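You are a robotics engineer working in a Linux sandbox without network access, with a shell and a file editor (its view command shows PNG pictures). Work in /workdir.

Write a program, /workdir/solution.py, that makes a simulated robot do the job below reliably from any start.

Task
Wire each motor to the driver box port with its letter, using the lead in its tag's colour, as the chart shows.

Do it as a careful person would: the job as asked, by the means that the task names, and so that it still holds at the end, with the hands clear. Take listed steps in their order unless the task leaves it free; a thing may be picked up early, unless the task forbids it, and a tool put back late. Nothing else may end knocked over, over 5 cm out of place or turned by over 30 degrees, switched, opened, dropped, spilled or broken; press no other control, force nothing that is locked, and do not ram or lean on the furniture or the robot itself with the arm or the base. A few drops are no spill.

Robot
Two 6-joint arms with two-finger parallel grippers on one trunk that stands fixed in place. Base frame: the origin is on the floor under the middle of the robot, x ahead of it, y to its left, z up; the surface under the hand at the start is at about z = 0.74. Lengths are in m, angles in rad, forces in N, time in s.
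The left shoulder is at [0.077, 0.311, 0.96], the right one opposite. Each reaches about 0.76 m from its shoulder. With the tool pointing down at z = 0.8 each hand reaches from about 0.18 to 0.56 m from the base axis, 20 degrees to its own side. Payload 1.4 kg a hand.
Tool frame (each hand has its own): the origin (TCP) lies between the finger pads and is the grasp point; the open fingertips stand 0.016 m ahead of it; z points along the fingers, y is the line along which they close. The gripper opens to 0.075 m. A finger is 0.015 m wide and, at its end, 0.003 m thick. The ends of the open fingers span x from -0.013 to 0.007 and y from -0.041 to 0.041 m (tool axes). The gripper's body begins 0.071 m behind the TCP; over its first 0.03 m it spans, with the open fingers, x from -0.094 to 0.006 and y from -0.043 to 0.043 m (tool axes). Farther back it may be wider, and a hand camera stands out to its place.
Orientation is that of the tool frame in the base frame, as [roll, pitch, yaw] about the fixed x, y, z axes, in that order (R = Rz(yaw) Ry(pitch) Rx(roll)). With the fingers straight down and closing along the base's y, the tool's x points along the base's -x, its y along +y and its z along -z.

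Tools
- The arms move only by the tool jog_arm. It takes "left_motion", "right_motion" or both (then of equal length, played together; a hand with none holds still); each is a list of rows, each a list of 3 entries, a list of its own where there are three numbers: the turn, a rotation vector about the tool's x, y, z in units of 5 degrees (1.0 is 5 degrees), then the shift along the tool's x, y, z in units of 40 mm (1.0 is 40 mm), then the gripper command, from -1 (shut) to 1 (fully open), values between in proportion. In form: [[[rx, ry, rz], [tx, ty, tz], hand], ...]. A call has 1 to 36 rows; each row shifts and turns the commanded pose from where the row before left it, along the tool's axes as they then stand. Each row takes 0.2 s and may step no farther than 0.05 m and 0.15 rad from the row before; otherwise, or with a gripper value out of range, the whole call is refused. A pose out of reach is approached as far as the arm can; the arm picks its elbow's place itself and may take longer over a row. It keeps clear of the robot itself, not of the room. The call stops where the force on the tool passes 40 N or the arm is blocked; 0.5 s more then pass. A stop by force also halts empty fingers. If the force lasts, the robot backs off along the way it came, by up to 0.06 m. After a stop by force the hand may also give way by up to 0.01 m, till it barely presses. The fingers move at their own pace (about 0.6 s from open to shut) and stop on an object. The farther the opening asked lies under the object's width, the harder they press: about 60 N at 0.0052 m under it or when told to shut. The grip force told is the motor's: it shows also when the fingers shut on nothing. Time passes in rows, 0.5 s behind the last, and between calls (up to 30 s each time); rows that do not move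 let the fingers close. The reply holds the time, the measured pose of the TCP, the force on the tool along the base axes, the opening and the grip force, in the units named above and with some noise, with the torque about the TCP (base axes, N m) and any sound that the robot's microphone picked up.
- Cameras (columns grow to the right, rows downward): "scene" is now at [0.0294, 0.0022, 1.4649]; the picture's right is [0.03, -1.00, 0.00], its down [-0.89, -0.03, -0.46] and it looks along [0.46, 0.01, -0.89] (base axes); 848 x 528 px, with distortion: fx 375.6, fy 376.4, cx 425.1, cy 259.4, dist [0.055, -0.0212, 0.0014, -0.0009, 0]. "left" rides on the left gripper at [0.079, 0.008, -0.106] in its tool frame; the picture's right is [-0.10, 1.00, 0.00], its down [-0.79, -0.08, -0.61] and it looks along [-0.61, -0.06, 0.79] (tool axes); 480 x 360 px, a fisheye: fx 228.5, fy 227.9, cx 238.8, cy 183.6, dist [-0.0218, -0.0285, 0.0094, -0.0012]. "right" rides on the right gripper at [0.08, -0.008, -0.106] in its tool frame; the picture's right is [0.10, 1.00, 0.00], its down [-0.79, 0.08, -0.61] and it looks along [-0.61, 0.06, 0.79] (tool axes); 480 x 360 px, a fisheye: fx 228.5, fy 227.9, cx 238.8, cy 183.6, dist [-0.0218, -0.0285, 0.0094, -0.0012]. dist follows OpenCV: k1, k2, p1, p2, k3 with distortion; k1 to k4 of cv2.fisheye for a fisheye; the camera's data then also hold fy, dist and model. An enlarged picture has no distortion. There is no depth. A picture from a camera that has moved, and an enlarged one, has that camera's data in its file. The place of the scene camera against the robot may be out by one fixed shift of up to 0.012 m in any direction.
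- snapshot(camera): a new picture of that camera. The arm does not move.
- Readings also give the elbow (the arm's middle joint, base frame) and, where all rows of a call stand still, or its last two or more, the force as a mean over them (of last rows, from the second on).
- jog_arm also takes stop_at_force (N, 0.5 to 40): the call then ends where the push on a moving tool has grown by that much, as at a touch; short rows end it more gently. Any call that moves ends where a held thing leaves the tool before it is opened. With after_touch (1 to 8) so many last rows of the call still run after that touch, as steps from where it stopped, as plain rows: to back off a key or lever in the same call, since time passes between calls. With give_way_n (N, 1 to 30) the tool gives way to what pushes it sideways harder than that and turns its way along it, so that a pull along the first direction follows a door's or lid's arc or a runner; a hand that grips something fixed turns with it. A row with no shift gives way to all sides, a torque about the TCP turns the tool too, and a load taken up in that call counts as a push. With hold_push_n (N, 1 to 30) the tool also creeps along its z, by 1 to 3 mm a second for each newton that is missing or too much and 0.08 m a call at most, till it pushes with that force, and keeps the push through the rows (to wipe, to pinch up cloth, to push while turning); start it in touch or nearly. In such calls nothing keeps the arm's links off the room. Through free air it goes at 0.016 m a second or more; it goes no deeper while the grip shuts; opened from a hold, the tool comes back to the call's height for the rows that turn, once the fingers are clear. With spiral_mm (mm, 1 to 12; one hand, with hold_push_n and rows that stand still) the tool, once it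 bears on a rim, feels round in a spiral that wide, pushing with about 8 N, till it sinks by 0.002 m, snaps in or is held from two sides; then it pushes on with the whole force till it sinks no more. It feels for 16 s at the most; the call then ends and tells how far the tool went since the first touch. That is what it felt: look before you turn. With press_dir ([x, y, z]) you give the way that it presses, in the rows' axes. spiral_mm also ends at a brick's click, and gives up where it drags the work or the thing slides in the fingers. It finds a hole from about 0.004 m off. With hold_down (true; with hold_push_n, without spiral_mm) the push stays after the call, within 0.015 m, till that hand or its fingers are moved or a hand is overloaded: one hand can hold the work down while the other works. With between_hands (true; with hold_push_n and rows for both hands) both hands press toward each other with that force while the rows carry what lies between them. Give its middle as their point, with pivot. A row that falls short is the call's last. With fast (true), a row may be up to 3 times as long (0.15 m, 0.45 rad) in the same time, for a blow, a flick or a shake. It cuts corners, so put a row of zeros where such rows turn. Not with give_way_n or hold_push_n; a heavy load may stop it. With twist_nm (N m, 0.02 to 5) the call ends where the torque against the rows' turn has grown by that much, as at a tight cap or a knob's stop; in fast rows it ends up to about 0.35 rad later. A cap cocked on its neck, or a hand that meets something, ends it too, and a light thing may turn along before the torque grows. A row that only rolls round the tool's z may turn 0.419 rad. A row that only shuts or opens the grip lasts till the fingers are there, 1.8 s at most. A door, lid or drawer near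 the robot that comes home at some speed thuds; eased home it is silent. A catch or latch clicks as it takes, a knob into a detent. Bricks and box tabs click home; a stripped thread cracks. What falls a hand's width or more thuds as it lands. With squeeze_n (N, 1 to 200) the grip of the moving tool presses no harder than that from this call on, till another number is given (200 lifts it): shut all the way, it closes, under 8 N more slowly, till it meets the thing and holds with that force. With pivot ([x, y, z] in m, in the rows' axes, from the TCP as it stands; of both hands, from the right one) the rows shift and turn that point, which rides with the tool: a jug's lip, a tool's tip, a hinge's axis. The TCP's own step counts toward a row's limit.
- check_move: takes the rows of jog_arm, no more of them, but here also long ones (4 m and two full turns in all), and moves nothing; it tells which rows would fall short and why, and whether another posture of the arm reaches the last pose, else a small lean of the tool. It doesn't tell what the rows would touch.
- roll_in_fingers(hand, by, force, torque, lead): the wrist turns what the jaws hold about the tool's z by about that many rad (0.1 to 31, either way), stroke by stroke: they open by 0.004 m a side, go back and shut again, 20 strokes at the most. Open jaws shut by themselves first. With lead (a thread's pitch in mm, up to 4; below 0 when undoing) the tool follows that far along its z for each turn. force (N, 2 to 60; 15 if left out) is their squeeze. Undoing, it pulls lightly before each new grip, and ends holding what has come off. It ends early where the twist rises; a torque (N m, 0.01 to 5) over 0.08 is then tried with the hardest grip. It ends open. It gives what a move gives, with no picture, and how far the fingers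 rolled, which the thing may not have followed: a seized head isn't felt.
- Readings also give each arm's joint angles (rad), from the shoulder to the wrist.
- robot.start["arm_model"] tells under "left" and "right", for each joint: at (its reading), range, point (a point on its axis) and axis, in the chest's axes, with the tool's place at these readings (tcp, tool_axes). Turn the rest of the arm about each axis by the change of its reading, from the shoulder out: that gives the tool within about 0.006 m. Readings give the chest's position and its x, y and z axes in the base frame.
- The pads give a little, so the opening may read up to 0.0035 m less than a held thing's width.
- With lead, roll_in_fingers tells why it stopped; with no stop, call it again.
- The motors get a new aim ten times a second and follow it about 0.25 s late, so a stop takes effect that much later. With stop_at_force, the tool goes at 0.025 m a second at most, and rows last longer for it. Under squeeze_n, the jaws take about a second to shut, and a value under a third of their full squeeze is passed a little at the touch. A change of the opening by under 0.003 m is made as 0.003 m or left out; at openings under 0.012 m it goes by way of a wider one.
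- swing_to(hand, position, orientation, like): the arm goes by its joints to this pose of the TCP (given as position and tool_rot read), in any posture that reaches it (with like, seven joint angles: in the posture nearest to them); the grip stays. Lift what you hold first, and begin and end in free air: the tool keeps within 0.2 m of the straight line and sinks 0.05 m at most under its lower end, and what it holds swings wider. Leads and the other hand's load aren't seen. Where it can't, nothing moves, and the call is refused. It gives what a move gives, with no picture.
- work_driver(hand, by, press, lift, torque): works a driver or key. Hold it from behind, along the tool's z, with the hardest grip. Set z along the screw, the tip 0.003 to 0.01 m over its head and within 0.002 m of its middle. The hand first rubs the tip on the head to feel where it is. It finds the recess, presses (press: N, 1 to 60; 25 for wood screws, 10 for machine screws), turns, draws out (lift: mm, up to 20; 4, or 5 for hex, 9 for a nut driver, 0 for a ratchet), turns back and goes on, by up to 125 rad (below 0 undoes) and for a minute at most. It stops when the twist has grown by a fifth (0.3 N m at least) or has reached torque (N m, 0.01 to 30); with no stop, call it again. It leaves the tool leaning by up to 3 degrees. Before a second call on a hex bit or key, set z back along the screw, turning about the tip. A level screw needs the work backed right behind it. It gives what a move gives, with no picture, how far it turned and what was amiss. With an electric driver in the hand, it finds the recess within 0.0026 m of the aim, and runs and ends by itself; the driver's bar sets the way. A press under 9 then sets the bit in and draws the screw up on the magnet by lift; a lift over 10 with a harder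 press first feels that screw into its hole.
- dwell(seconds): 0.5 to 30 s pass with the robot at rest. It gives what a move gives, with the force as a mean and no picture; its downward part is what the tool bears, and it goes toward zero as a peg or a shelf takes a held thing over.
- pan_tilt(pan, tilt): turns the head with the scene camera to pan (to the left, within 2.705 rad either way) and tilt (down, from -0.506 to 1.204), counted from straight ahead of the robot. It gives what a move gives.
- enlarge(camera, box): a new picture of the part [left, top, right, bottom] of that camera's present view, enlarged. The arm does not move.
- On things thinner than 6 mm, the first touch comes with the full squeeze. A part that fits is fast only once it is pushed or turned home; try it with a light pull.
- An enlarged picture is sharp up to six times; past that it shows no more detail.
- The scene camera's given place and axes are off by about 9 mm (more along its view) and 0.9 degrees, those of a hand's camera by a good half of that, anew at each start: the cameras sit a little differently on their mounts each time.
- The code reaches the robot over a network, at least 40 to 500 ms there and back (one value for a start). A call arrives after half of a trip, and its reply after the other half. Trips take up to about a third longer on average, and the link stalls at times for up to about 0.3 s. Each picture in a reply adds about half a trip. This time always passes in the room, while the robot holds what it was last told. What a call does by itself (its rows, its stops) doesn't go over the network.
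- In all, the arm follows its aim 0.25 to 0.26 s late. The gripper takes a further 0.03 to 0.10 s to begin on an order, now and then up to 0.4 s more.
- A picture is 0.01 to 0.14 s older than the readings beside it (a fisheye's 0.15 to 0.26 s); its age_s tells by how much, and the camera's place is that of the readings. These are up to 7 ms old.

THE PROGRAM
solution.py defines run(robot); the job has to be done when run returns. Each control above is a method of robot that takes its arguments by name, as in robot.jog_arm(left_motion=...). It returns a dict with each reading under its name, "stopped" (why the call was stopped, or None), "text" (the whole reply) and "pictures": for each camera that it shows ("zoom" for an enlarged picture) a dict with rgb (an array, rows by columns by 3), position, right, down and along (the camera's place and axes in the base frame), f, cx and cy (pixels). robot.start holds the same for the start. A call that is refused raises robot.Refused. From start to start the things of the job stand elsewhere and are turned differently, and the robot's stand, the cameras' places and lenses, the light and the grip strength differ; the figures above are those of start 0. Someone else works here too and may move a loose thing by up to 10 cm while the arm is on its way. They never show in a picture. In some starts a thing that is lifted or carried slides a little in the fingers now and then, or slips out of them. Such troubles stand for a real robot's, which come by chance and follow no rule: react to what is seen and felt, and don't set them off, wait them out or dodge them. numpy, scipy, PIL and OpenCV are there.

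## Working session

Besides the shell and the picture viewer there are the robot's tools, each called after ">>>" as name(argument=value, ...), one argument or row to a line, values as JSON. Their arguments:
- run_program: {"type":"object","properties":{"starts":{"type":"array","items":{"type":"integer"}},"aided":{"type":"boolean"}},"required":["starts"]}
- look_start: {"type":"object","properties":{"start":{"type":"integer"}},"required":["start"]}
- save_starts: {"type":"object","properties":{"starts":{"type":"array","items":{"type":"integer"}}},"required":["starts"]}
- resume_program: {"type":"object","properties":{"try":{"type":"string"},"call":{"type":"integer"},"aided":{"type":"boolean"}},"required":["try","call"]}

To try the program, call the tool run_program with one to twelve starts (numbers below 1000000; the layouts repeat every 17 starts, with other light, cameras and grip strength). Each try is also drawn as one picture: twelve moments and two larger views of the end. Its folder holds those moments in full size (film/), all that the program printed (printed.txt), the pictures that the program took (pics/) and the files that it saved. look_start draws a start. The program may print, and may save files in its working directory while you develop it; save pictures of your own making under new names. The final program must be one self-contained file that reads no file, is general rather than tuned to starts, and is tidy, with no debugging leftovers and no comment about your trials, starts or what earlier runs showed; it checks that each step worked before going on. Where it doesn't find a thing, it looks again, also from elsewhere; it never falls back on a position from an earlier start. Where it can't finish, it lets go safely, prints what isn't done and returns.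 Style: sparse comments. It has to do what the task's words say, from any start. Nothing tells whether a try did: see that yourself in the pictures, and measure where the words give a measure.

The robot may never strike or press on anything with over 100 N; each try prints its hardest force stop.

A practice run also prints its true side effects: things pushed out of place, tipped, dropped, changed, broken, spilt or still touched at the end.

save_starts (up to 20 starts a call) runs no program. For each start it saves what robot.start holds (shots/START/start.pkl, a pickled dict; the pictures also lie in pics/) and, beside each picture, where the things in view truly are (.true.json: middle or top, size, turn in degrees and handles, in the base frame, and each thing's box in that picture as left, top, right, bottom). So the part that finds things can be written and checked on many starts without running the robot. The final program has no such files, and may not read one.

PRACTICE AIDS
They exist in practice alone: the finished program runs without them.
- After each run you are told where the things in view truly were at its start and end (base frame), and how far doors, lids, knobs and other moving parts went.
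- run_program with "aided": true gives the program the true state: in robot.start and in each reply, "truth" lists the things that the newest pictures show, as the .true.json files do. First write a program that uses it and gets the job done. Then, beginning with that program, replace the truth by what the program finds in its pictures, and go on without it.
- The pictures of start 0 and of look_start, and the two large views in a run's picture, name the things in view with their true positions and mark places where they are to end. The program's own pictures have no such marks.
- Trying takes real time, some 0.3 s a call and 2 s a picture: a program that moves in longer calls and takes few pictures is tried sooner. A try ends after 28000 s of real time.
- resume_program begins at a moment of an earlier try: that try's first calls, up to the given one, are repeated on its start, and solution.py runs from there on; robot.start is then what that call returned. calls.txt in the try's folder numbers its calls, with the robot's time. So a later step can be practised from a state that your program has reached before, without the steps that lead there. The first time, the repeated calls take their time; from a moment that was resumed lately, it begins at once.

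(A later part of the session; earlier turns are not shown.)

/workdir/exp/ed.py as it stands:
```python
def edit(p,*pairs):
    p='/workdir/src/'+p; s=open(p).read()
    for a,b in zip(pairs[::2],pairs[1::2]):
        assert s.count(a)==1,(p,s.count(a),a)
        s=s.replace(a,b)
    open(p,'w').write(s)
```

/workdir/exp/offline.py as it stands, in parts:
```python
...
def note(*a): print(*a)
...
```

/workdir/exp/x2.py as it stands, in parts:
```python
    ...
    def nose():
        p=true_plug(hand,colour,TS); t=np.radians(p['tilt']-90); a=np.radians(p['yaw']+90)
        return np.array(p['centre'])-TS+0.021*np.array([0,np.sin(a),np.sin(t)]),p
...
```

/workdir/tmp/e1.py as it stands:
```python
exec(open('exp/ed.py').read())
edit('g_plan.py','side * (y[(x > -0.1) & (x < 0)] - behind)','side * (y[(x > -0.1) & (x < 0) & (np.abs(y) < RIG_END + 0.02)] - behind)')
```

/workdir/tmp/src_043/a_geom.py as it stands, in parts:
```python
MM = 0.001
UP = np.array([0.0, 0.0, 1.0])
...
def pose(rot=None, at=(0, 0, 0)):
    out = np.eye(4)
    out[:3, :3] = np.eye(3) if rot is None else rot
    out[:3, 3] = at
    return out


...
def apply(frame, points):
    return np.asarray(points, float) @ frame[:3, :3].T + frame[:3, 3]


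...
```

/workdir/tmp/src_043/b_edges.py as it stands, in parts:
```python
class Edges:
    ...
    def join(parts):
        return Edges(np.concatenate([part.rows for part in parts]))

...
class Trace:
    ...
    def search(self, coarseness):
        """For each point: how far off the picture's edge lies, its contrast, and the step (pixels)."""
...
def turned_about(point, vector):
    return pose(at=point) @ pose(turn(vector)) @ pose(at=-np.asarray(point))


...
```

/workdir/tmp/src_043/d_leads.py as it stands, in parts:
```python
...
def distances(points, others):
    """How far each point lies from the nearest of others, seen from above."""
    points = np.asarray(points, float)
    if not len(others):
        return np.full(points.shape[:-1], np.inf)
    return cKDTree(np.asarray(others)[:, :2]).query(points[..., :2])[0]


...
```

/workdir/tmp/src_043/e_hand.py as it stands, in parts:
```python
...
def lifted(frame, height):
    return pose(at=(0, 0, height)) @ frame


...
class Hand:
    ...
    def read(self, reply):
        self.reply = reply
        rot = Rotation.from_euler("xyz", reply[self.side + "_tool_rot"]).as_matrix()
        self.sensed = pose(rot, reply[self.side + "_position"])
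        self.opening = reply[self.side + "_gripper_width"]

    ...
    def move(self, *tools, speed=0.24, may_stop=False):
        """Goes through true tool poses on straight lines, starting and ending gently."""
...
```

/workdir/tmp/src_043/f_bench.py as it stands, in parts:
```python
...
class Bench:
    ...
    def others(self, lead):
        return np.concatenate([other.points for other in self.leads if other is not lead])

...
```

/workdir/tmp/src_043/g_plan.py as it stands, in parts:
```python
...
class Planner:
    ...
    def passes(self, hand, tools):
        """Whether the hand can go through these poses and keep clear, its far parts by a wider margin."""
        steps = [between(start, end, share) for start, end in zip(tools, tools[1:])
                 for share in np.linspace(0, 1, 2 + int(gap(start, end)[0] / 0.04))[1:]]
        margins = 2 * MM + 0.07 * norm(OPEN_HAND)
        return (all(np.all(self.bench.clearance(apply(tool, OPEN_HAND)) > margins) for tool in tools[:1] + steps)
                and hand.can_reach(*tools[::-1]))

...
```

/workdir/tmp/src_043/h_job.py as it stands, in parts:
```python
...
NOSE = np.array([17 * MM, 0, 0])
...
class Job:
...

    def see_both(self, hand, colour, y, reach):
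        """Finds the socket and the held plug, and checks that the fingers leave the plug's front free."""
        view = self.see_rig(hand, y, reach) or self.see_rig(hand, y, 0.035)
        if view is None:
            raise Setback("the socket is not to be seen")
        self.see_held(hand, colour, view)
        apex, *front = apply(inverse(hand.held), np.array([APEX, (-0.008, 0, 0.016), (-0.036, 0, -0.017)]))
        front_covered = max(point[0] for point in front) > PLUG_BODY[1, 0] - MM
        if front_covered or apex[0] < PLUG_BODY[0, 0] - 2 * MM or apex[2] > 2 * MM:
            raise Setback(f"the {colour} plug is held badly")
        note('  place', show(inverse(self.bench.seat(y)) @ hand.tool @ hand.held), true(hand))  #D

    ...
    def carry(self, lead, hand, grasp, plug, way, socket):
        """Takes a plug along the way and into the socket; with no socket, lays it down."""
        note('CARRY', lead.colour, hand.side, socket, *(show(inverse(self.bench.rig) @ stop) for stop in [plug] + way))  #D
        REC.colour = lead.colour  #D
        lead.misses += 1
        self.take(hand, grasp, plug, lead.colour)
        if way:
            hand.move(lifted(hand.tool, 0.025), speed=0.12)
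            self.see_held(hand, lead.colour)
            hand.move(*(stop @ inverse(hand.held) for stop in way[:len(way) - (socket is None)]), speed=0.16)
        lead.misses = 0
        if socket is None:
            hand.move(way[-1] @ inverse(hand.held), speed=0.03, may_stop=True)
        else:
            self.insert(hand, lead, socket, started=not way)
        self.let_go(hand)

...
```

View /workdir/runs/043_start724/film.png

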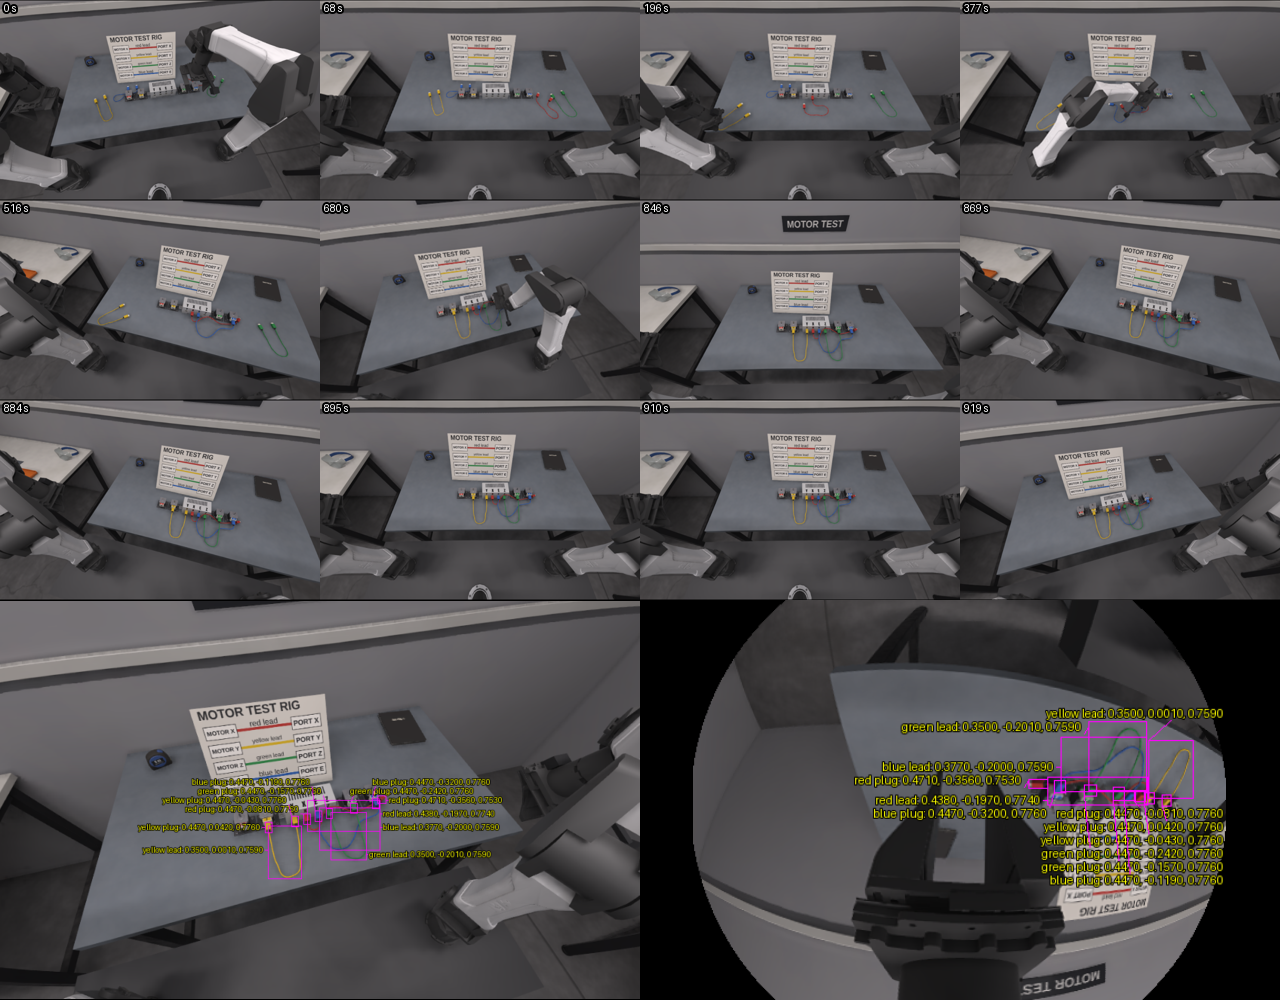

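```bash
cd /workdir; ls runs/043_start724 runs/043_start724/film; ls runs/043_start724/pics | grep -v json | wc -l; ls runs/043_start724/pics | grep -v json | head -150 | tr '\n' ' '; cat mont.py exp/t48.py
```

```text
runs/043_start724:
calls.txt
film
film.png
pics
printed.txt
solution.py

runs/043_start724/film:
00_0s.png
01_68s.png
02_196s.png
03_377s.png
04_516s.png
05_680s.png
06_846s.png
07_869s.png
08_884s.png
09_895s.png
10_910s.png
11_919s.png
382
000_left.png 000_right.png 000_scene.png 005_scene.png 006_zoom.png 008_zoom.png 009_left.png 010_zoom.png 015_zoom.png 016_right.png 017_zoom.png 019_zoom.png 020_zoom.png 027_zoom.png 038_zoom.png 039_zoom.png 044_zoom.png 056_zoom.png 057_zoom.png 062_zoom.png 073_zoom.png 074_zoom.png 078_zoom.png 080_zoom.png 082_zoom.png 086_zoom.png 094_zoom.png 095_zoom.png 100_zoom.png 111_zoom.png 112_zoom.png 115_zoom.png 118_zoom.png 120_zoom.png 123_zoom.png 125_right.png 126_zoom.png 130_zoom.png 133_zoom.png 135_zoom.png 137_zoom.png 148_zoom.png 149_zoom.png 154_zoom.png 165_zoom.png 166_zoom.png 170_zoom.png 181_zoom.png 182_zoom.png 186_zoom.png 196_zoom.png 197_zoom.png 201_zoom.png 203_zoom.png 208_zoom.png 211_zoom.png 218_zoom.png 219_zoom.png 222_zoom.png 225_zoom.png 227_zoom.png 230_zoom.png 237_zoom.png 238_zoom.png 249_zoom.png 259_zoom.png 260_zoom.png 263_zoom.png 266_zoom.png 268_zoom.png 271_zoom.png 277_zoom.png 278_zoom.png 282_zoom.png 284_zoom.png 286_zoom.png 289_zoom.png 296_zoom.png 297_zoom.png 300_zoom.png 302_zoom.png 305_zoom.png 308_zoom.png 315_zoom.png 316_zoom.png 319_zoom.png 321_zoom.png 323_zoom.png 326_zoom.png 333_zoom.png 334_zoom.png 337_zoom.png 339_zoom.png 341_zoom.png 344_zoom.png 347_right.png 348_zoom.png 351_zoom.png 354_zoom.png 356_zoom.png 358_zoom.png 360_zoom.png 362_zoom.png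 364_zoom.png 374_zoom.png 375_zoom.png 378_zoom.png 380_zoom.png 385_zoom.png 390_zoom.png 395_zoom.png 402_zoom.png 403_zoom.png 406_right.png 407_zoom.png 410_zoom.png 413_zoom.png 415_zoom.png 417_zoom.png 419_zoom.png 421_zoom.png 423_zoom.png 425_zoom.png 435_zoom.png 436_zoom.png 438_scene.png 439_zoom.png 440_zoom.png 441_zoom.png 443_scene.png 444_zoom.png 445_zoom.png 446_zoom.png 448_scene.png 449_zoom.png 450_zoom.png 451_zoom.png 453_scene.png 454_zoom.png 455_zoom.png 456_zoom.png 458_scene.png 459_zoom.png 460_zoom.png 461_zoom.png 463_scene.png 464_zoom.png 465_zoom.png 466_zoom.png 469_zoom.png import sys
from PIL import Image, ImageDraw
def mont(files,out,cols=2,w=None,crop=None):
    ims=[Image.open(f).convert('RGB') for f in files]
    if crop: ims=[i.crop(crop) for i in ims]
    w=w or max(i.width for i in ims)
    ims=[i.resize((w,int(i.height*w/i.width)),Image.LANCZOS) for i in ims]
    h=max(i.height for i in ims)
    rows=(len(ims)+cols-1)//cols
    W=Image.new('RGB',(w*cols,h*rows))
    for k,(i,f) in enumerate(zip(ims,files)):
        ImageDraw.Draw(i).text((2,2),f.split('/')[-1],fill=(255,255,0))
        W.paste(i,((k%cols)*w,(k//cols)*h))
    W.save(out)
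if __name__=='__main__':
    a=sys.argv[1:]
    crop=None
    if a[0].startswith('crop='):
        crop=[int(x) for x in a[0][5:].split(',')]; a=a[1:]
    mont(a[3:],a[0],int(a[1]),int(a[2]),crop)
# t48.py run:ck[:L|R] ... -> the survey pictures (one half) before those checkpoints
import sys,glob,subprocess
from PIL import Image,ImageDraw
ims=[]
for a in sys.argv[1:]:
    run,cks,half=a.split(':')
    for n in cks.split(','):
        f=f'/workdir/runs/{run}/p/{int(n)-(half=="L"):04d}_scene.jpg'; im=Image.open(f)
        im=im.crop((150,120,848,527) if half=='L' else (0,120,698,527)).resize((400,233)); ImageDraw.Draw(im).text((3,3),f'{run[9:]} {n}',fill='yellow'); ims.append(im)
W=Image.new('RGB',(1600,233*((len(ims)+3)//4)))
for k,i in enumerate(ims): W.paste(i,(k%4*400,k//4*233))
W.save('/workdir/tmp/a.png')
```

```bash
cd /workdir && P=runs/043_start724/pics; python3 mont.py tmp/a.png 4 400 $P/{148,165,181,196,218,237,259,277,296,315,333,374}_zoom.png && python3 mont.py tmp/b.png 3 560 $P/{297,316,334,375,403,436}_zoom.png
```

```text
(no output)
```

View /workdir/tmp/a.png

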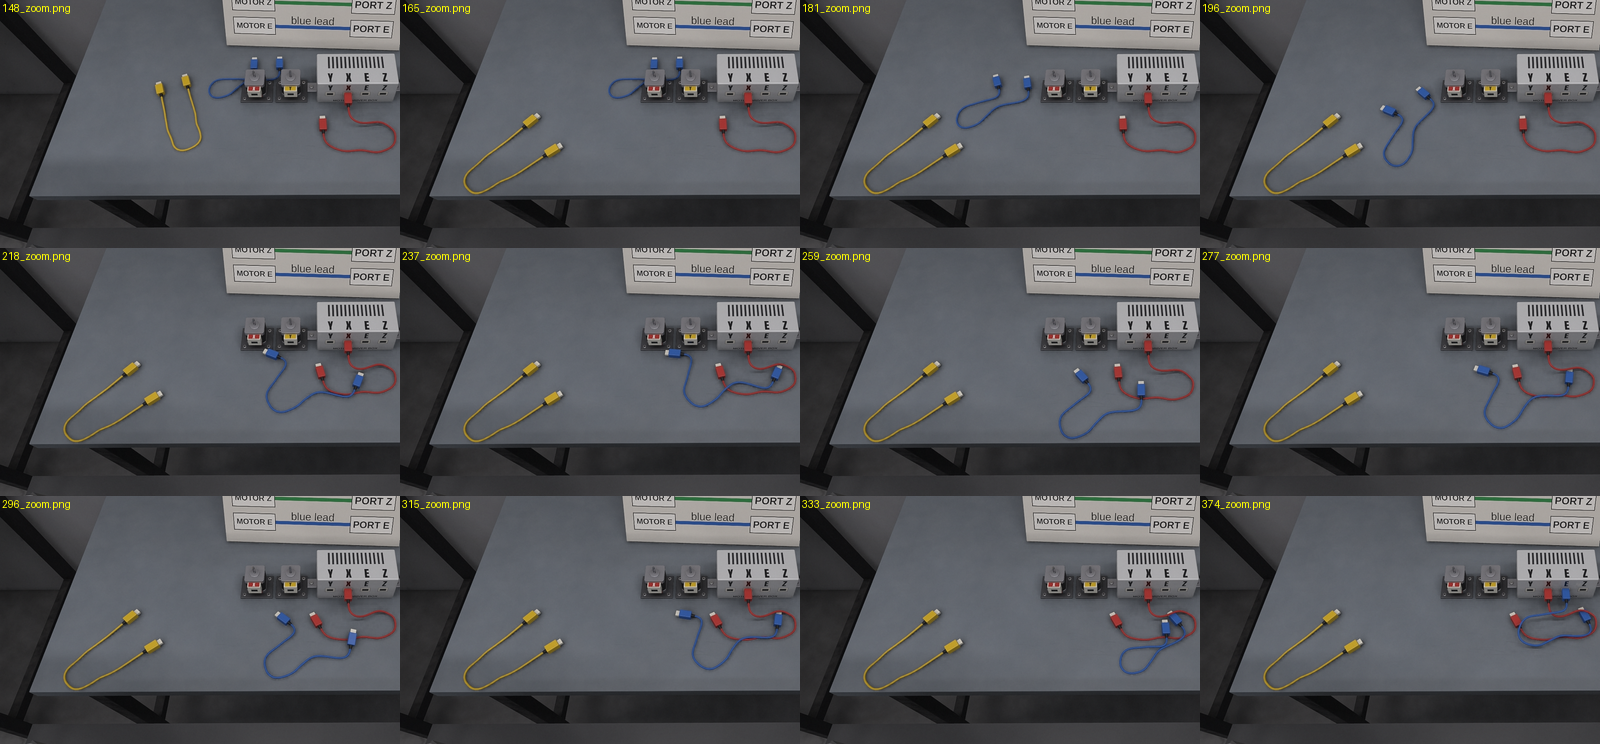

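View /workdir/tmp/b.png

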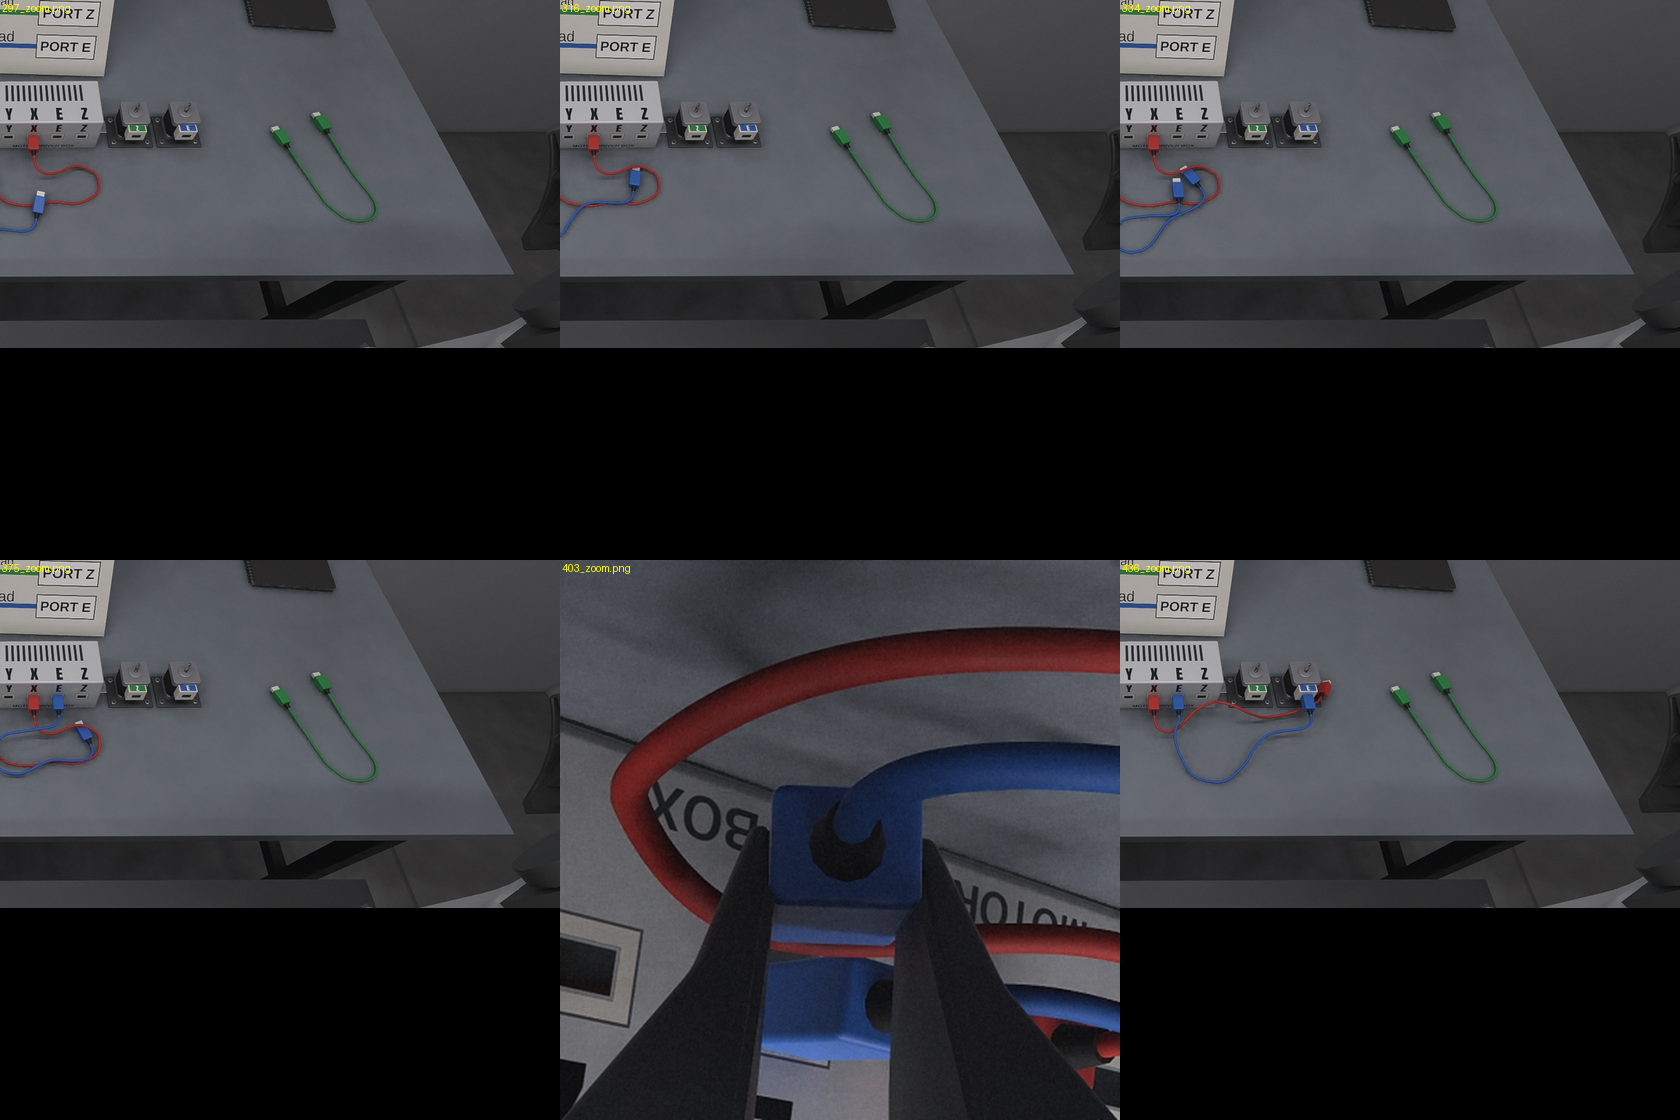

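```bash
cd /workdir; sed -n 1,60p src/c_models.py; cat src/d_leads.py
```

```text
# Rig frame: the origin is on the table under the middle of the row of ports, x points into the box.
PORT_Y = np.array([57, 19, -19, -57]) * MM
MOTOR_Y = np.array([220, 142, -142, -220]) * MM
SOCKET_Z = 36 * MM
BOX = np.array([(1.2, -85.3, 1.5), (79.5, 85.3, 75.2)]) * MM
SOCKET_BLOCK = np.array([(0, -14.1, 24.2), (13.1, 14.1, 47.9)]) * MM
MOTOR_BODY = np.array([(12.6, -21, 0), (54, 21, 57)]) * MM
MOTOR_PLATE = np.array([(0.3, -36, 0), (60.4, 36, 3.25)]) * MM
MOTOR_SHAFT = np.array([(30, -3, 57), (36, 3, 81)]) * MM
TAG_Z = 49 * MM
LABEL_STROKES = np.array([48.4, 31.1, 19.4, 9.8, 2.7, -4.45, -13.35, -19.85, -29.55]) * MM
FRONT = np.array([-1.0, 0.0, 0.0])

# Outlines of the letters, in hundredths of their height.
GLYPHS = {
    "X": [(-25, 100), (-6, 100), (-1, 65), (4, 100), (24, 100), (15, 53), (26, 0), (6, 0), (-1, 38), (-8, 0),
          (-27, 0), (-17, 53)],
    "Y": [(-26, 100), (-7, 100), (-1, 65), (5, 100), (25, 100), (8, 32), (8, 0), (-10, 0), (-10, 32)],
    "Z": [(-21, 100), (21, 100), (21, 84), (-3, 18), (20, 18), (20, 0), (-23, 0), (-23, 18), (-1, 82), (-21, 82)],
    "E": [(-21, 100), (20, 100), (20, 82), (-1, 82), (-1, 61), (19, 61), (19, 42), (-1, 42), (-1, 19), (21, 19),
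          (21, 0), (-21, 0)],
}

# Plug frame: the origin is the middle of the body, x points along the nose.
PLUG_BODY = np.array([(-13, -8, -6.5), (13, 8, 6.5)]) * MM
PLUG_NOSE = np.array([(13, -5.8, -2.65), (21, 5.8, 2.65)]) * MM
PLUG_CONE = np.array([(-21, -2.8, -2.8), (-13, 2.8, 2.8)]) * MM
PLUG_TAIL = np.array([(-30, -1.6, -1.6), (-21, 1.6, 1.6)]) * MM
CABLE_RADIUS = 2 * MM

# Tool frame: the corner of the fingers that comes lowest when the tool leans forward.
APEX = np.array([6, 0, 15]) * MM
FULL_OPENING = 0.075


def at_y(box, y):
    return box + (0, y, 0)


RIG_SOLIDS = np.array([BOX] + [at_y(part, y) for y in MOTOR_Y for part in (SOCKET_BLOCK, MOTOR_BODY, MOTOR_SHAFT)])


def upright_rectangle(x, y, z, half_width, half_height):
    return [(x, y + a * half_width, z + b * half_height) for a, b in ((-1, -1), (1, -1), (1, 1), (-1, 1))]


def level_rectangle(near, far, y, half_width, z):
    return [(near, y - half_width, z), (far, y - half_width, z), (far, y + half_width, z), (near, y + half_width, z)]


def vent_slots():
    return [level_rectangle(40.1 * MM, 70.65 * MM, (59.3 - 8.86 * i) * MM, 2.1 * MM, BOX[1, 2]) for i in range(14)]


def top_letter(letter, y):
    return [((5.5 + 0.217 * v) * MM, y - 0.217 * u * MM, BOX[1, 2]) for u, v in GLYPHS[letter]]


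class RigModel:
    """The edges of the driver box and the four motors; letters are those over the ports, once known."""
class Patch:
    """The pixels around a place where a plug may be, for judging poses by the colours they predict."""

    def __init__(self, view, colour, centre):
        self.eye = view.eye
        across = unit(np.cross(centre - view.eye, view.camera[:3, 1]))
        steps = np.arange(-30, 30.1, 1.2) * MM
        points = centre + grid(steps, steps) @ [across, np.cross(unit(centre - view.eye), across)]
        pixels = view.project(points)
        self.rays, self.seen = unit(points - view.eye), view.sees(pixels, 0)
        tint, rgb = sample(view.tint(colour), pixels), sample(view.rgb, pixels)
        pale = np.clip((rgb.min(1) / GREY - 1.0) / 0.3, 0, 1)
        dark = np.clip((0.8 - rgb.max(1) / GREY) / 0.25, 0, 1)
        self.votes = (2 * np.c_[tint, pale, dark, tint] - 1) * (1, 1.5, 1.5, 0.7) * self.seen[:, None]

    def match(self, plug):
        """The sum of the votes for a plug in that pose, and the share of its pixels that agree."""
        parts = [PLUG_BODY, PLUG_NOSE, PLUG_CONE, PLUG_TAIL]
        hits = ray_hits(parts, apply(inverse(plug), self.eye), self.rays @ plug[:3, :3])
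        covered = np.isfinite(hits.min(1)) & self.seen
        votes = self.votes[covered, hits[covered].argmin(1)]
        return float(votes.sum()), float(np.sum(votes > 0) / max(len(votes), 40))


def on_level(view, pixels, z):
    rays = view.rays(pixels)
    return view.eye + rays * ((z - view.eye[2]) / np.minimum(rays[:, 2], -0.02))[:, None]


def thick_spots(view, colour, z):
    """The middles, at height z, of the patches of a colour that are too thick to be cable."""
    mask = ((view.tint(colour) > 0.5) & (view.blocked < 0.01)).astype(np.uint8)
    if not len(rows):
        return np.zeros((0, 3))
    pixels = np.c_[columns, rows]
    size = norm(on_level(view, pixels, z) - view.eye) / view.focal[0]
    width = 2 * int(4.5 * MM / np.median(size)) + 1
    bridged = cv2.morphologyEx(mask, cv2.MORPH_CLOSE, np.ones((width, width), np.uint8)) & (view.blocked > 0.01)
    filled = cv2.morphologyEx(mask | bridged, cv2.MORPH_CLOSE, np.ones((3, 3), np.uint8))
    cores = np.zeros_like(mask)
    cores[rows, columns] = (cv2.distanceTransform(filled, cv2.DIST_L2, 5)[rows, columns] - 0.5) * size > 3.7 * MM
    cores = cv2.morphologyEx(cores, cv2.MORPH_CLOSE, np.ones((width, width), np.uint8)) & (cores | bridged)
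    _, labels, stats, _ = cv2.connectedComponentsWithStats(cores)
    middles = []
    for label in np.argsort(-stats[1:, cv2.CC_STAT_AREA])[:8] + 1:
        core = np.argwhere(labels == label)[:, ::-1]
        middles.append(core.mean(0))
        along = (core - core.mean(0)) @ np.linalg.svd(core - core.mean(0), full_matrices=False)[2][0]
        if np.ptp(along) * norm(on_level(view, core[:1], z) - view.eye) > 0.025 * view.focal[0]:  # two plugs that touch
            middles += [core[along > 0].mean(0), core[along < 0].mean(0)]
    return on_level(view, np.array(middles), z) if middles else np.zeros((0, 3))


def fit_plug(view, colour, guesses, leeway):
    """Refines the guesses that match best; returns the best fit, with its match as agreement."""
    patch = Patch(view, colour, guesses[0][:3, 3])
    model, fits = PlugModel(colour), []
    for guess in sorted(guesses, key=lambda plug: -patch.match(plug)[0])[:3]:
        across = unit(np.cross(guess[:3, 3] - view.eye, UP))
        steps = np.arange(-5, 5.1, 0.7) * MM
        shifts = grid(steps, steps) @ [across, np.cross(UP, across)]
        guess = best_shift(view, model(apply(inverse(guess), view.eye)), guess, shifts, 0.7 * MM)
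        fit = fit_model(view, model, guess, leeway)
        fit.votes, fit.agreement = patch.match(fit.frame)
        fits.append(fit)
    return max(fits, key=lambda fit: fit.votes * (0.5 + fit.share))


def lying_poses(middle, table_z):
    """A plug flat on the table, on its broad or its narrow side, in every direction."""
    return [flat(*middle[:2], table_z + height, yaw) @ pose(turn([roll, 0, 0]))
            for roll, height in ((0, PLUG_BODY[1, 2]), (np.pi / 2, PLUG_BODY[1, 1]))
            for yaw in np.radians(np.arange(0, 360, 12))]


def find_plugs(view, colour, table_z, leeway):
    """The plugs of a colour that lie on the table, the surest first."""
    spots = thick_spots(view, colour, table_z + PLUG_BODY[1, 2])
    fits = [fit_plug(view, colour, lying_poses(spot, table_z), leeway) for spot in spots]
    found = []
    for fit in sorted(fits, key=lambda fit: -fit.agreement - fit.share):
        if fit.agreement > 0.75 and fit.share > 0.5 and all(gap(fit.frame, other.frame)[0] > 0.011 for other in found):
            found.append(fit)
    return found


def plug_near(view, colour, expected):
    """The plug that lies about as expected, though it may be propped up by its cable; or None."""
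    middle = expected[:3, 3]
    spots = view.eye + unit(thick_spots(view, colour, middle[2]) - view.eye) * norm(middle - view.eye)
    tilts = [pose(Rotation.from_euler("xyz", angles, degrees=True).as_matrix())
             for angles in grid((-25, 0, 25), (-12, 0, 12, 24), (-12, 0, 12))]
    found = []
    for spot in sorted(spots[norm(spots - middle) < 0.036], key=lambda spot: norm(spot - middle))[:3]:
        level = flat(*spot, heading(expected))
        found.append(fit_plug(view, colour, [level], [0.01] * 3 + [0.08, 0.08, 0.2]))
        if found[-1].share < 0.85 or found[-1].agreement < 0.88:
            found.append(fit_plug(view, colour, [level @ tilt for tilt in tilts], [0.01] * 3 + [0.2] * 3))
    return max((fit for fit in found if fit.share > 0.55 and fit.agreement > 0.7), default=None,
               key=lambda fit: fit.share + fit.agreement - np.dot(gap(fit.frame, expected), (5, 0.2)))


def coloured_points(view, colour, z):
    """Where the view shows a colour, if that lies at height z; about one point in each square millimetre."""
    rows, columns = np.nonzero((view.tint(colour) > 0.5) & (view.blocked < 0.01))
    if not len(rows):
        return np.zeros((0, 3))
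    points = on_level(view, np.c_[columns, rows], z)
    return points[np.unique(np.round(points[:, :2] / MM), axis=0, return_index=True)[1]]


def pieces(points, link=4.5 * MM, least=15):
    """The connected groups of more than so many points."""
    if not len(points):
        return []
    tree = cKDTree(points)
    groups = connected_components(tree.sparse_distance_matrix(tree, link))[1]
    return [points[groups == group] for group in np.flatnonzero(np.bincount(groups) > least)]


def without_specks(points):
    """Drops small lone groups, as come up where two other colours meet."""
    return np.concatenate(pieces(points, 5 * MM, 70) + [points[:0]])


def distances(points, others):
    """How far each point lies from the nearest of others, seen from above."""
    points = np.asarray(points, float)
    if not len(others):
        return np.full(points.shape[:-1], np.inf)
    return cKDTree(np.asarray(others)[:, :2]).query(points[..., :2])[0]


def farthest(points, others):
    return points[np.argmax(distances(points, others))]


def underpasses(points, over):
    """The places where a cable is broken in the picture because another lies across it."""
    found = []
    for pair in itertools.combinations(pieces(points), 2):
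        ends = np.array([piece[np.argmin(distances(piece, rest))] for piece, rest in (pair, pair[::-1])])
        place = ends.mean(0)
        if norm(ends[0] - ends[1]) < 0.022 and distances(place, over) < 3.5 * MM:
            across = over[distances(over, [place]) < 0.01]
            if norm(across.mean(0) - place) < 4 * MM:
                found.append(place)
    return found


def depths(points, outline):
    """How far each point lies inside the convex hull of outline, seen from above; below 0 outside."""
    sides = ConvexHull(outline[:, :2], qhull_options="QJ").equations
    return -(points[:, :2] @ sides[:, :2].T + sides[:, 2]).max(1)


def strands(points):
    """Frames on the cable's middle line, with x along it, wherever the points form one thin line."""
    if not len(points):
        return []
    tree, found = cKDTree(points), []
    for seed in points[np.unique(np.round(points[:, :2] / (5 * MM)), axis=0, return_index=True)[1]]:
        near = points[tree.query_ball_point(seed, 9 * MM)]
        if len(near) < 18:
            continue
        spread, axes = np.linalg.eigh(np.cov(near[:, :2].T))
        if spread[0] < (2.1 * MM) ** 2 and spread[1] > (4 * MM) ** 2:
            found.append(flat(*near.mean(0), np.arctan2(axes[1, 1], axes[0, 1])))
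    return found
```

```bash
cd /workdir && P=runs/043_start724/pics; python3 mont.py tmp/a.png 4 400 $P/{378,380,385,390,395,402,403,407}_zoom.png; sed -n 372,410p runs/043_start724/calls.txt | tr '\n' ';'
```

```text
372 477.9 s enlarge;373 478.9 s jog_arm;374 478.9 s enlarge;375 479.9 s jog_arm;376 480.0 s enlarge;377 480.9 s jog_arm;378 481.0 s enlarge;379 481.9 s jog_arm;380 482.0 s enlarge;381 482.9 s jog_arm;382 483.0 s enlarge;383 484.3 s jog_arm;384 488.5 s jog_arm;385 489.6 s jog_arm;386 492.0 s jog_arm;387 492.8 s jog_arm;388 493.8 s jog_arm;389 495.2 s jog_arm;390 497.8 s jog_arm;391 497.9 s enlarge;392 498.0 s enlarge;393 500.6 s pan_tilt;394 500.6 s snapshot;395 501.1 s enlarge;396 501.5 s enlarge;397 501.6 s enlarge;398 504.7 s pan_tilt;399 504.8 s snapshot;400 505.4 s enlarge;401 505.7 s enlarge;402 505.8 s enlarge;403 509.0 s pan_tilt;404 509.1 s snapshot;405 509.6 s enlarge;406 509.9 s enlarge;407 510.1 s enlarge;408 512.5 s pan_tilt;409 512.6 s snapshot;410 513.1 s enlarge;
```

View /workdir/tmp/a.png

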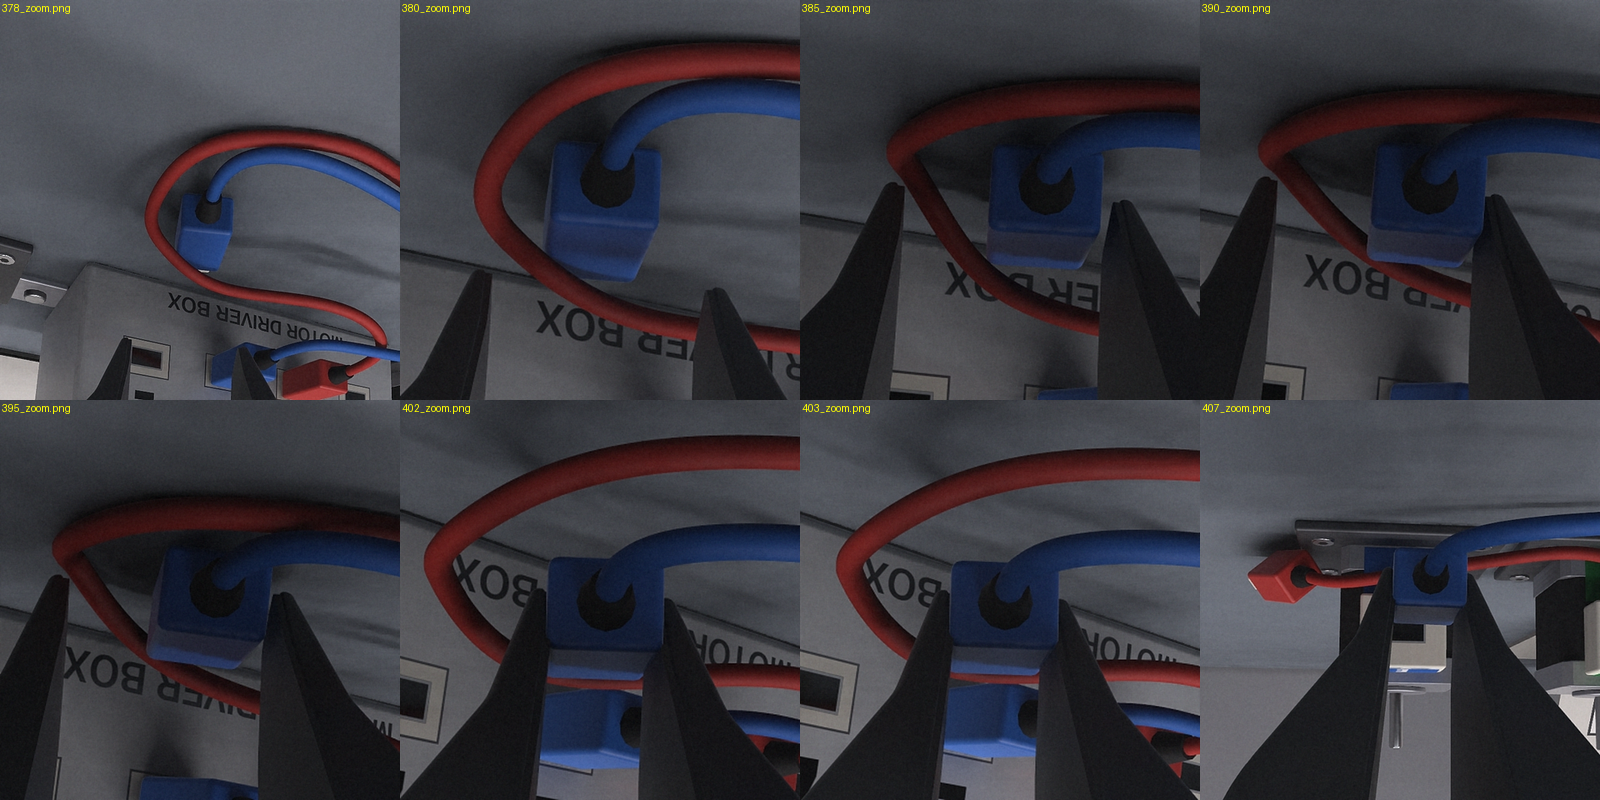

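```bash
cd /workdir && python3 - <<'EOF'
exec(open('exp/ed.py').read())
edit('h_job.py',
'''    def see_both(self, hand, colour, y, reach):''','''    def draw_out(self, hand):
        """Draws the held plug back, nose down, so that it does not take up a cable that lies over its nose."""
        plug = hand.tool @ hand.held
        tipped = turned_about(apply(plug, NOSE), 0.3 * plug[:3, 1] * np.sign(plug[2, 2])) @ hand.tool
        drawn = pose(at=2 * MM * UP - 0.018 * plug[:3, 0]) @ tipped
        note(' draw out', self.planner.passes(hand, [tipped, drawn]))  #D
        if self.planner.passes(hand, [tipped, drawn]):
            hand.move(tipped, drawn, speed=0.1)

    def see_both(self, hand, colour, y, reach):''',
'''        if way:
            hand.move(lifted(hand.tool, 0.025), speed=0.12)
''','''        if way:
            if distances(apply(plug, NOSE), self.bench.others(lead)) < 0.012:
                self.draw_out(hand)
            hand.move(lifted(hand.tool, 0.025), speed=0.12)
''')
EOF
grep -n "def turned_about" -A4 src/a_geom.py; cat exp/steps.py; python3 - <<'EOF'
import glob,re
for d in sorted(glob.glob('/workdir/runs/03*_start*/log.txt')):
    s=int(re.search(r'start(\d+)',d)[1])
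    if s%17==10:
        print(d.split('/')[3],' '.join((m[2][0]+('t' if m[1]=='TOW' else 'l' if m[3]=='None' else 'P')) for m in re.finditer(r'(TOW|CARRY) (\w+) \w+ (\S+)',open(d).read())))
EOF
```

```text
import sys,re
# steps.py RUN [lo hi]: one line per step
run=sys.argv[1]; lo,hi=(int(sys.argv[2]),int(sys.argv[3])) if len(sys.argv)>2 else (0,9999)
ck=0
for l in open(f'/workdir/runs/{run}/log.txt'):
    if not l.startswith('['): continue
    if 'CHECKPOINT' in l: ck=int(l[1:].split()[0])
    if not lo<=ck<=hi: continue
    m=re.match(r'\[\d+ (\S+)\] (CARRY \w+ \w+ \S+|TOW \w+ \w+)(.*)',l)
    if m:
        v=[[float(x) for x in g.split()] for g in re.findall(r'\[([-\d\. ]+)\]',m[3])]
        f=lambda i:'(%d,%d,%d)'%(v[i][0],v[i][1],v[i+1][2])
        print(ck,m[2][:26].replace(' None',''),f(0)+'>'+f(len(v)-2))
    elif 'SETBACK' in l: print('   !',l.split('SETBACK')[1][:90].strip())
030_start112 gt rt rt rt rl rt rP yt bt bt bl bl bt bP rP bt bt bt yP yP gP gP
031_start214 gt rt rt rl rt rP rP yt bt bl bl bl bl bl bP bP yP yP gP gP
031_start231 gt rt rt rl rt rP rP yt bt bl bl bl bl rP bl bl yP yP gP gP bP bP
032_start316 gt rt rt rl rt rP yt bt bl bl bt bP rP rP bP yP yP gP gP
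032_start333 gt rt rt rt rl rt rP yt bt bt yt yt yt bl bt rP bt yP yP gP gP bl bl bl bl bt bl rP bl bl bl bl bl bl bl bl bl bl bl bl bl bl bl bl bl bl bl bl bt bl
033_start350 gt rt rt rl rt rP yt bt bl bl bt bP bP rP yP yP gP gP
033_start367 gt rt rt rl rt rP yt bt bt bl bl bt bl bt bl bl bt bl bP bP rP yP yP gP gP
033_start384 gt rt rt rl rt rP yt bt bt bl bt bP bP rP yP yP gP gP
```

```bash
cd /workdir && grep -n "turned_about" -A3 src/a_geom.py src/b_edges.py src/d_scene.py | head -12; python3 exp/steps.py 033_start367; ./build.sh "LIMIT=1500"; cat exp/offline.py | head -40
```

```text
src/b_edges.py:153:def turned_about(point, vector):
src/b_edges.py-154-    return pose(at=point) @ pose(turn(vector)) @ pose(at=-np.asarray(point))
src/b_edges.py-155-
src/b_edges.py-156-
--
src/b_edges.py:169:    return float(votes.max()), turned_about(view.eye, np.cross(before, after)) @ frame
src/b_edges.py-170-
src/b_edges.py-171-
src/b_edges.py-172-def best_shift(view, parts, frame, shifts, blur):
17 TOW green right (-21,-303,-176)>(-153,-471,-116)
32 TOW red right (69,-305,170)>(-128,-377,161)
46 TOW red right (-127,-378,157)>(-172,-301,126)
60 CARRY red right (3,-292,-56)>(-80,66,45)
77 TOW red right (-141,-68,-116)>(-165,-26,-142)
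91 CARRY red right 0.019 (-65,-118,-68)>(-58,19,0)
125 TOW yellow left (-90,332,174)>(-196,572,106)
140 TOW blue left (33,329,-174)>(-35,447,-170)
154 TOW blue left (-39,433,-175)>(-139,351,-130)
168 CARRY blue left (17,292,50)>(-80,-6,-45)
185 CARRY blue right (-83,-3,-25)>(-80,-56,-45)
202 TOW blue left (-125,86,124)>(-164,118,115)
216 CARRY blue right (-96,-6,-7)>(-80,-46,-45)
233 TOW blue left (-137,80,140)>(-163,123,123)
247 CARRY blue left (-94,10,-4)>(-80,-26,-45)
265 CARRY blue right (-73,-29,-18)>(-105,-56,-25)
282 TOW blue left (-157,81,116)>(-195,113,109)
300 CARRY blue right (-127,-10,-1)>(-80,-46,-45)
319 CARRY blue right -0.019 (-56,137,69)>(-58,-19,0)
355 CARRY blue right -0.22 (-76,-63,9)>(-58,-220,0)
408 CARRY red left 0.22 (-65,83,19)>(-58,220,0)
448 CARRY yellow left 0.057 (-115,426,-48)>(-58,57,0)
484 CARRY yellow right 0.14200 (-133,268,73)>(-58,142,0)
522 CARRY green right -0.057 (-24,-393,27)>(-58,-57,0)
557 CARRY green right -0.14200 (-120,-262,-69)>(-58,-142,0)
# offline helpers: load a checkpointed job with its survey pictures
exec(open('/workdir/exp/lib.py').read())
def note(*a): print(*a)
def show(T): return '%s %s'%((T[:3,3]*1000).round(0),eul(T).round(0))
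src=open('/workdir/exp/dbg.py').read()
exec(src[src.index('def thaw'):src.index('def checkpoint')])
def picture(run,n,R=None):
    R=R or replies(run); x=[x for x in R if x[0]==n][0]
    (k,p),=x[3]['cams'].items(); p=dict(p); p['rgb']=cv2.imread(glob.glob(f'/workdir/runs/{run}/p/{n:04d}_*')[0])[...,::-1]; return p
class Replay:
    def __init__(self,run,n): self.run,self.n,self.R=run,n,replies(run)
    Refused=KeyError
    def check_move(self,**k): return {'text':'every row is in reach'}
    def enlarge(self,camera,box): self.n+=1; return {'pictures':{'zoom':picture(self.run,self.n,self.R)}}
    def snapshot(self,camera): self.n+=1; return {'pictures':{camera:picture(self.run,self.n,self.R)}}
def job_at(run,n):
    J=thaw(pickle.load(open(f'/workdir/runs/{run}/ck/{n}.pkl','rb')),Replay(run,n-2),{})
    for l in J.bench.leads:
        for k,v in dict(snapped=l.__dict__.get('latched',set()),stuck=[],moves=0,setbacks=0,misses=0,asides=0,untangles=0,pushed_again=set()).items(): l.__dict__.setdefault(k,v)
    J.__dict__.setdefault("latest",None)
    for h in J.hands: h.__dict__.setdefault('gate',pose(leaning(0, 0.2), (0.37, h.sign * 0.33, 0.94)))
    for h in J.hands: h.__dict__.setdefault('rest',pose(leaning(0, 0.3), (0.2, h.sign * 0.53, 1.0)))
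    return J
RGB={'red':(220,0,0),'yellow':(200,170,0),'green':(0,160,0),'blue':(0,60,230)}
def draw(J,ways=(),size=1.5):
    b=J.bench; im=np.full((int(620/size),int(1320/size),3),255,'u1')
    def P(p): x,y,_=b.local(p); return (int((0.66-y)*1000/size),int((0.32-x)*1000/size))
    for p in b.chart.data: cv2.circle(im,P(np.r_[p,0.74]),1,(200,200,200))
    for s in b.solids(): cv2.rectangle(im,P(apply(b.rig,s[0])),P(apply(b.rig,s[1])),(0,0,0))
    cv2.line(im,P(apply(b.rig,(-.22,-1,0))),P(apply(b.rig,(-.22,1,0))),(150,150,150))
    for l in b.leads:
        for p in l.points: cv2.circle(im,P(p),0,RGB[l.colour])
        for T in l.plugs: cv2.arrowedLine(im,P(apply(T,(-.02,0,0))),P(apply(T,(.03,0,0))),(0,0,0))
    for way in ways:
        cv2.polylines(im,[np.array([P(T[:3,3]) for T in way])],False,(255,0,255))
        for T in way: cv2.line(im,P(T[:3,3]),P(apply(T,(-.02,0,0))),(0,180,180))
    return im
```

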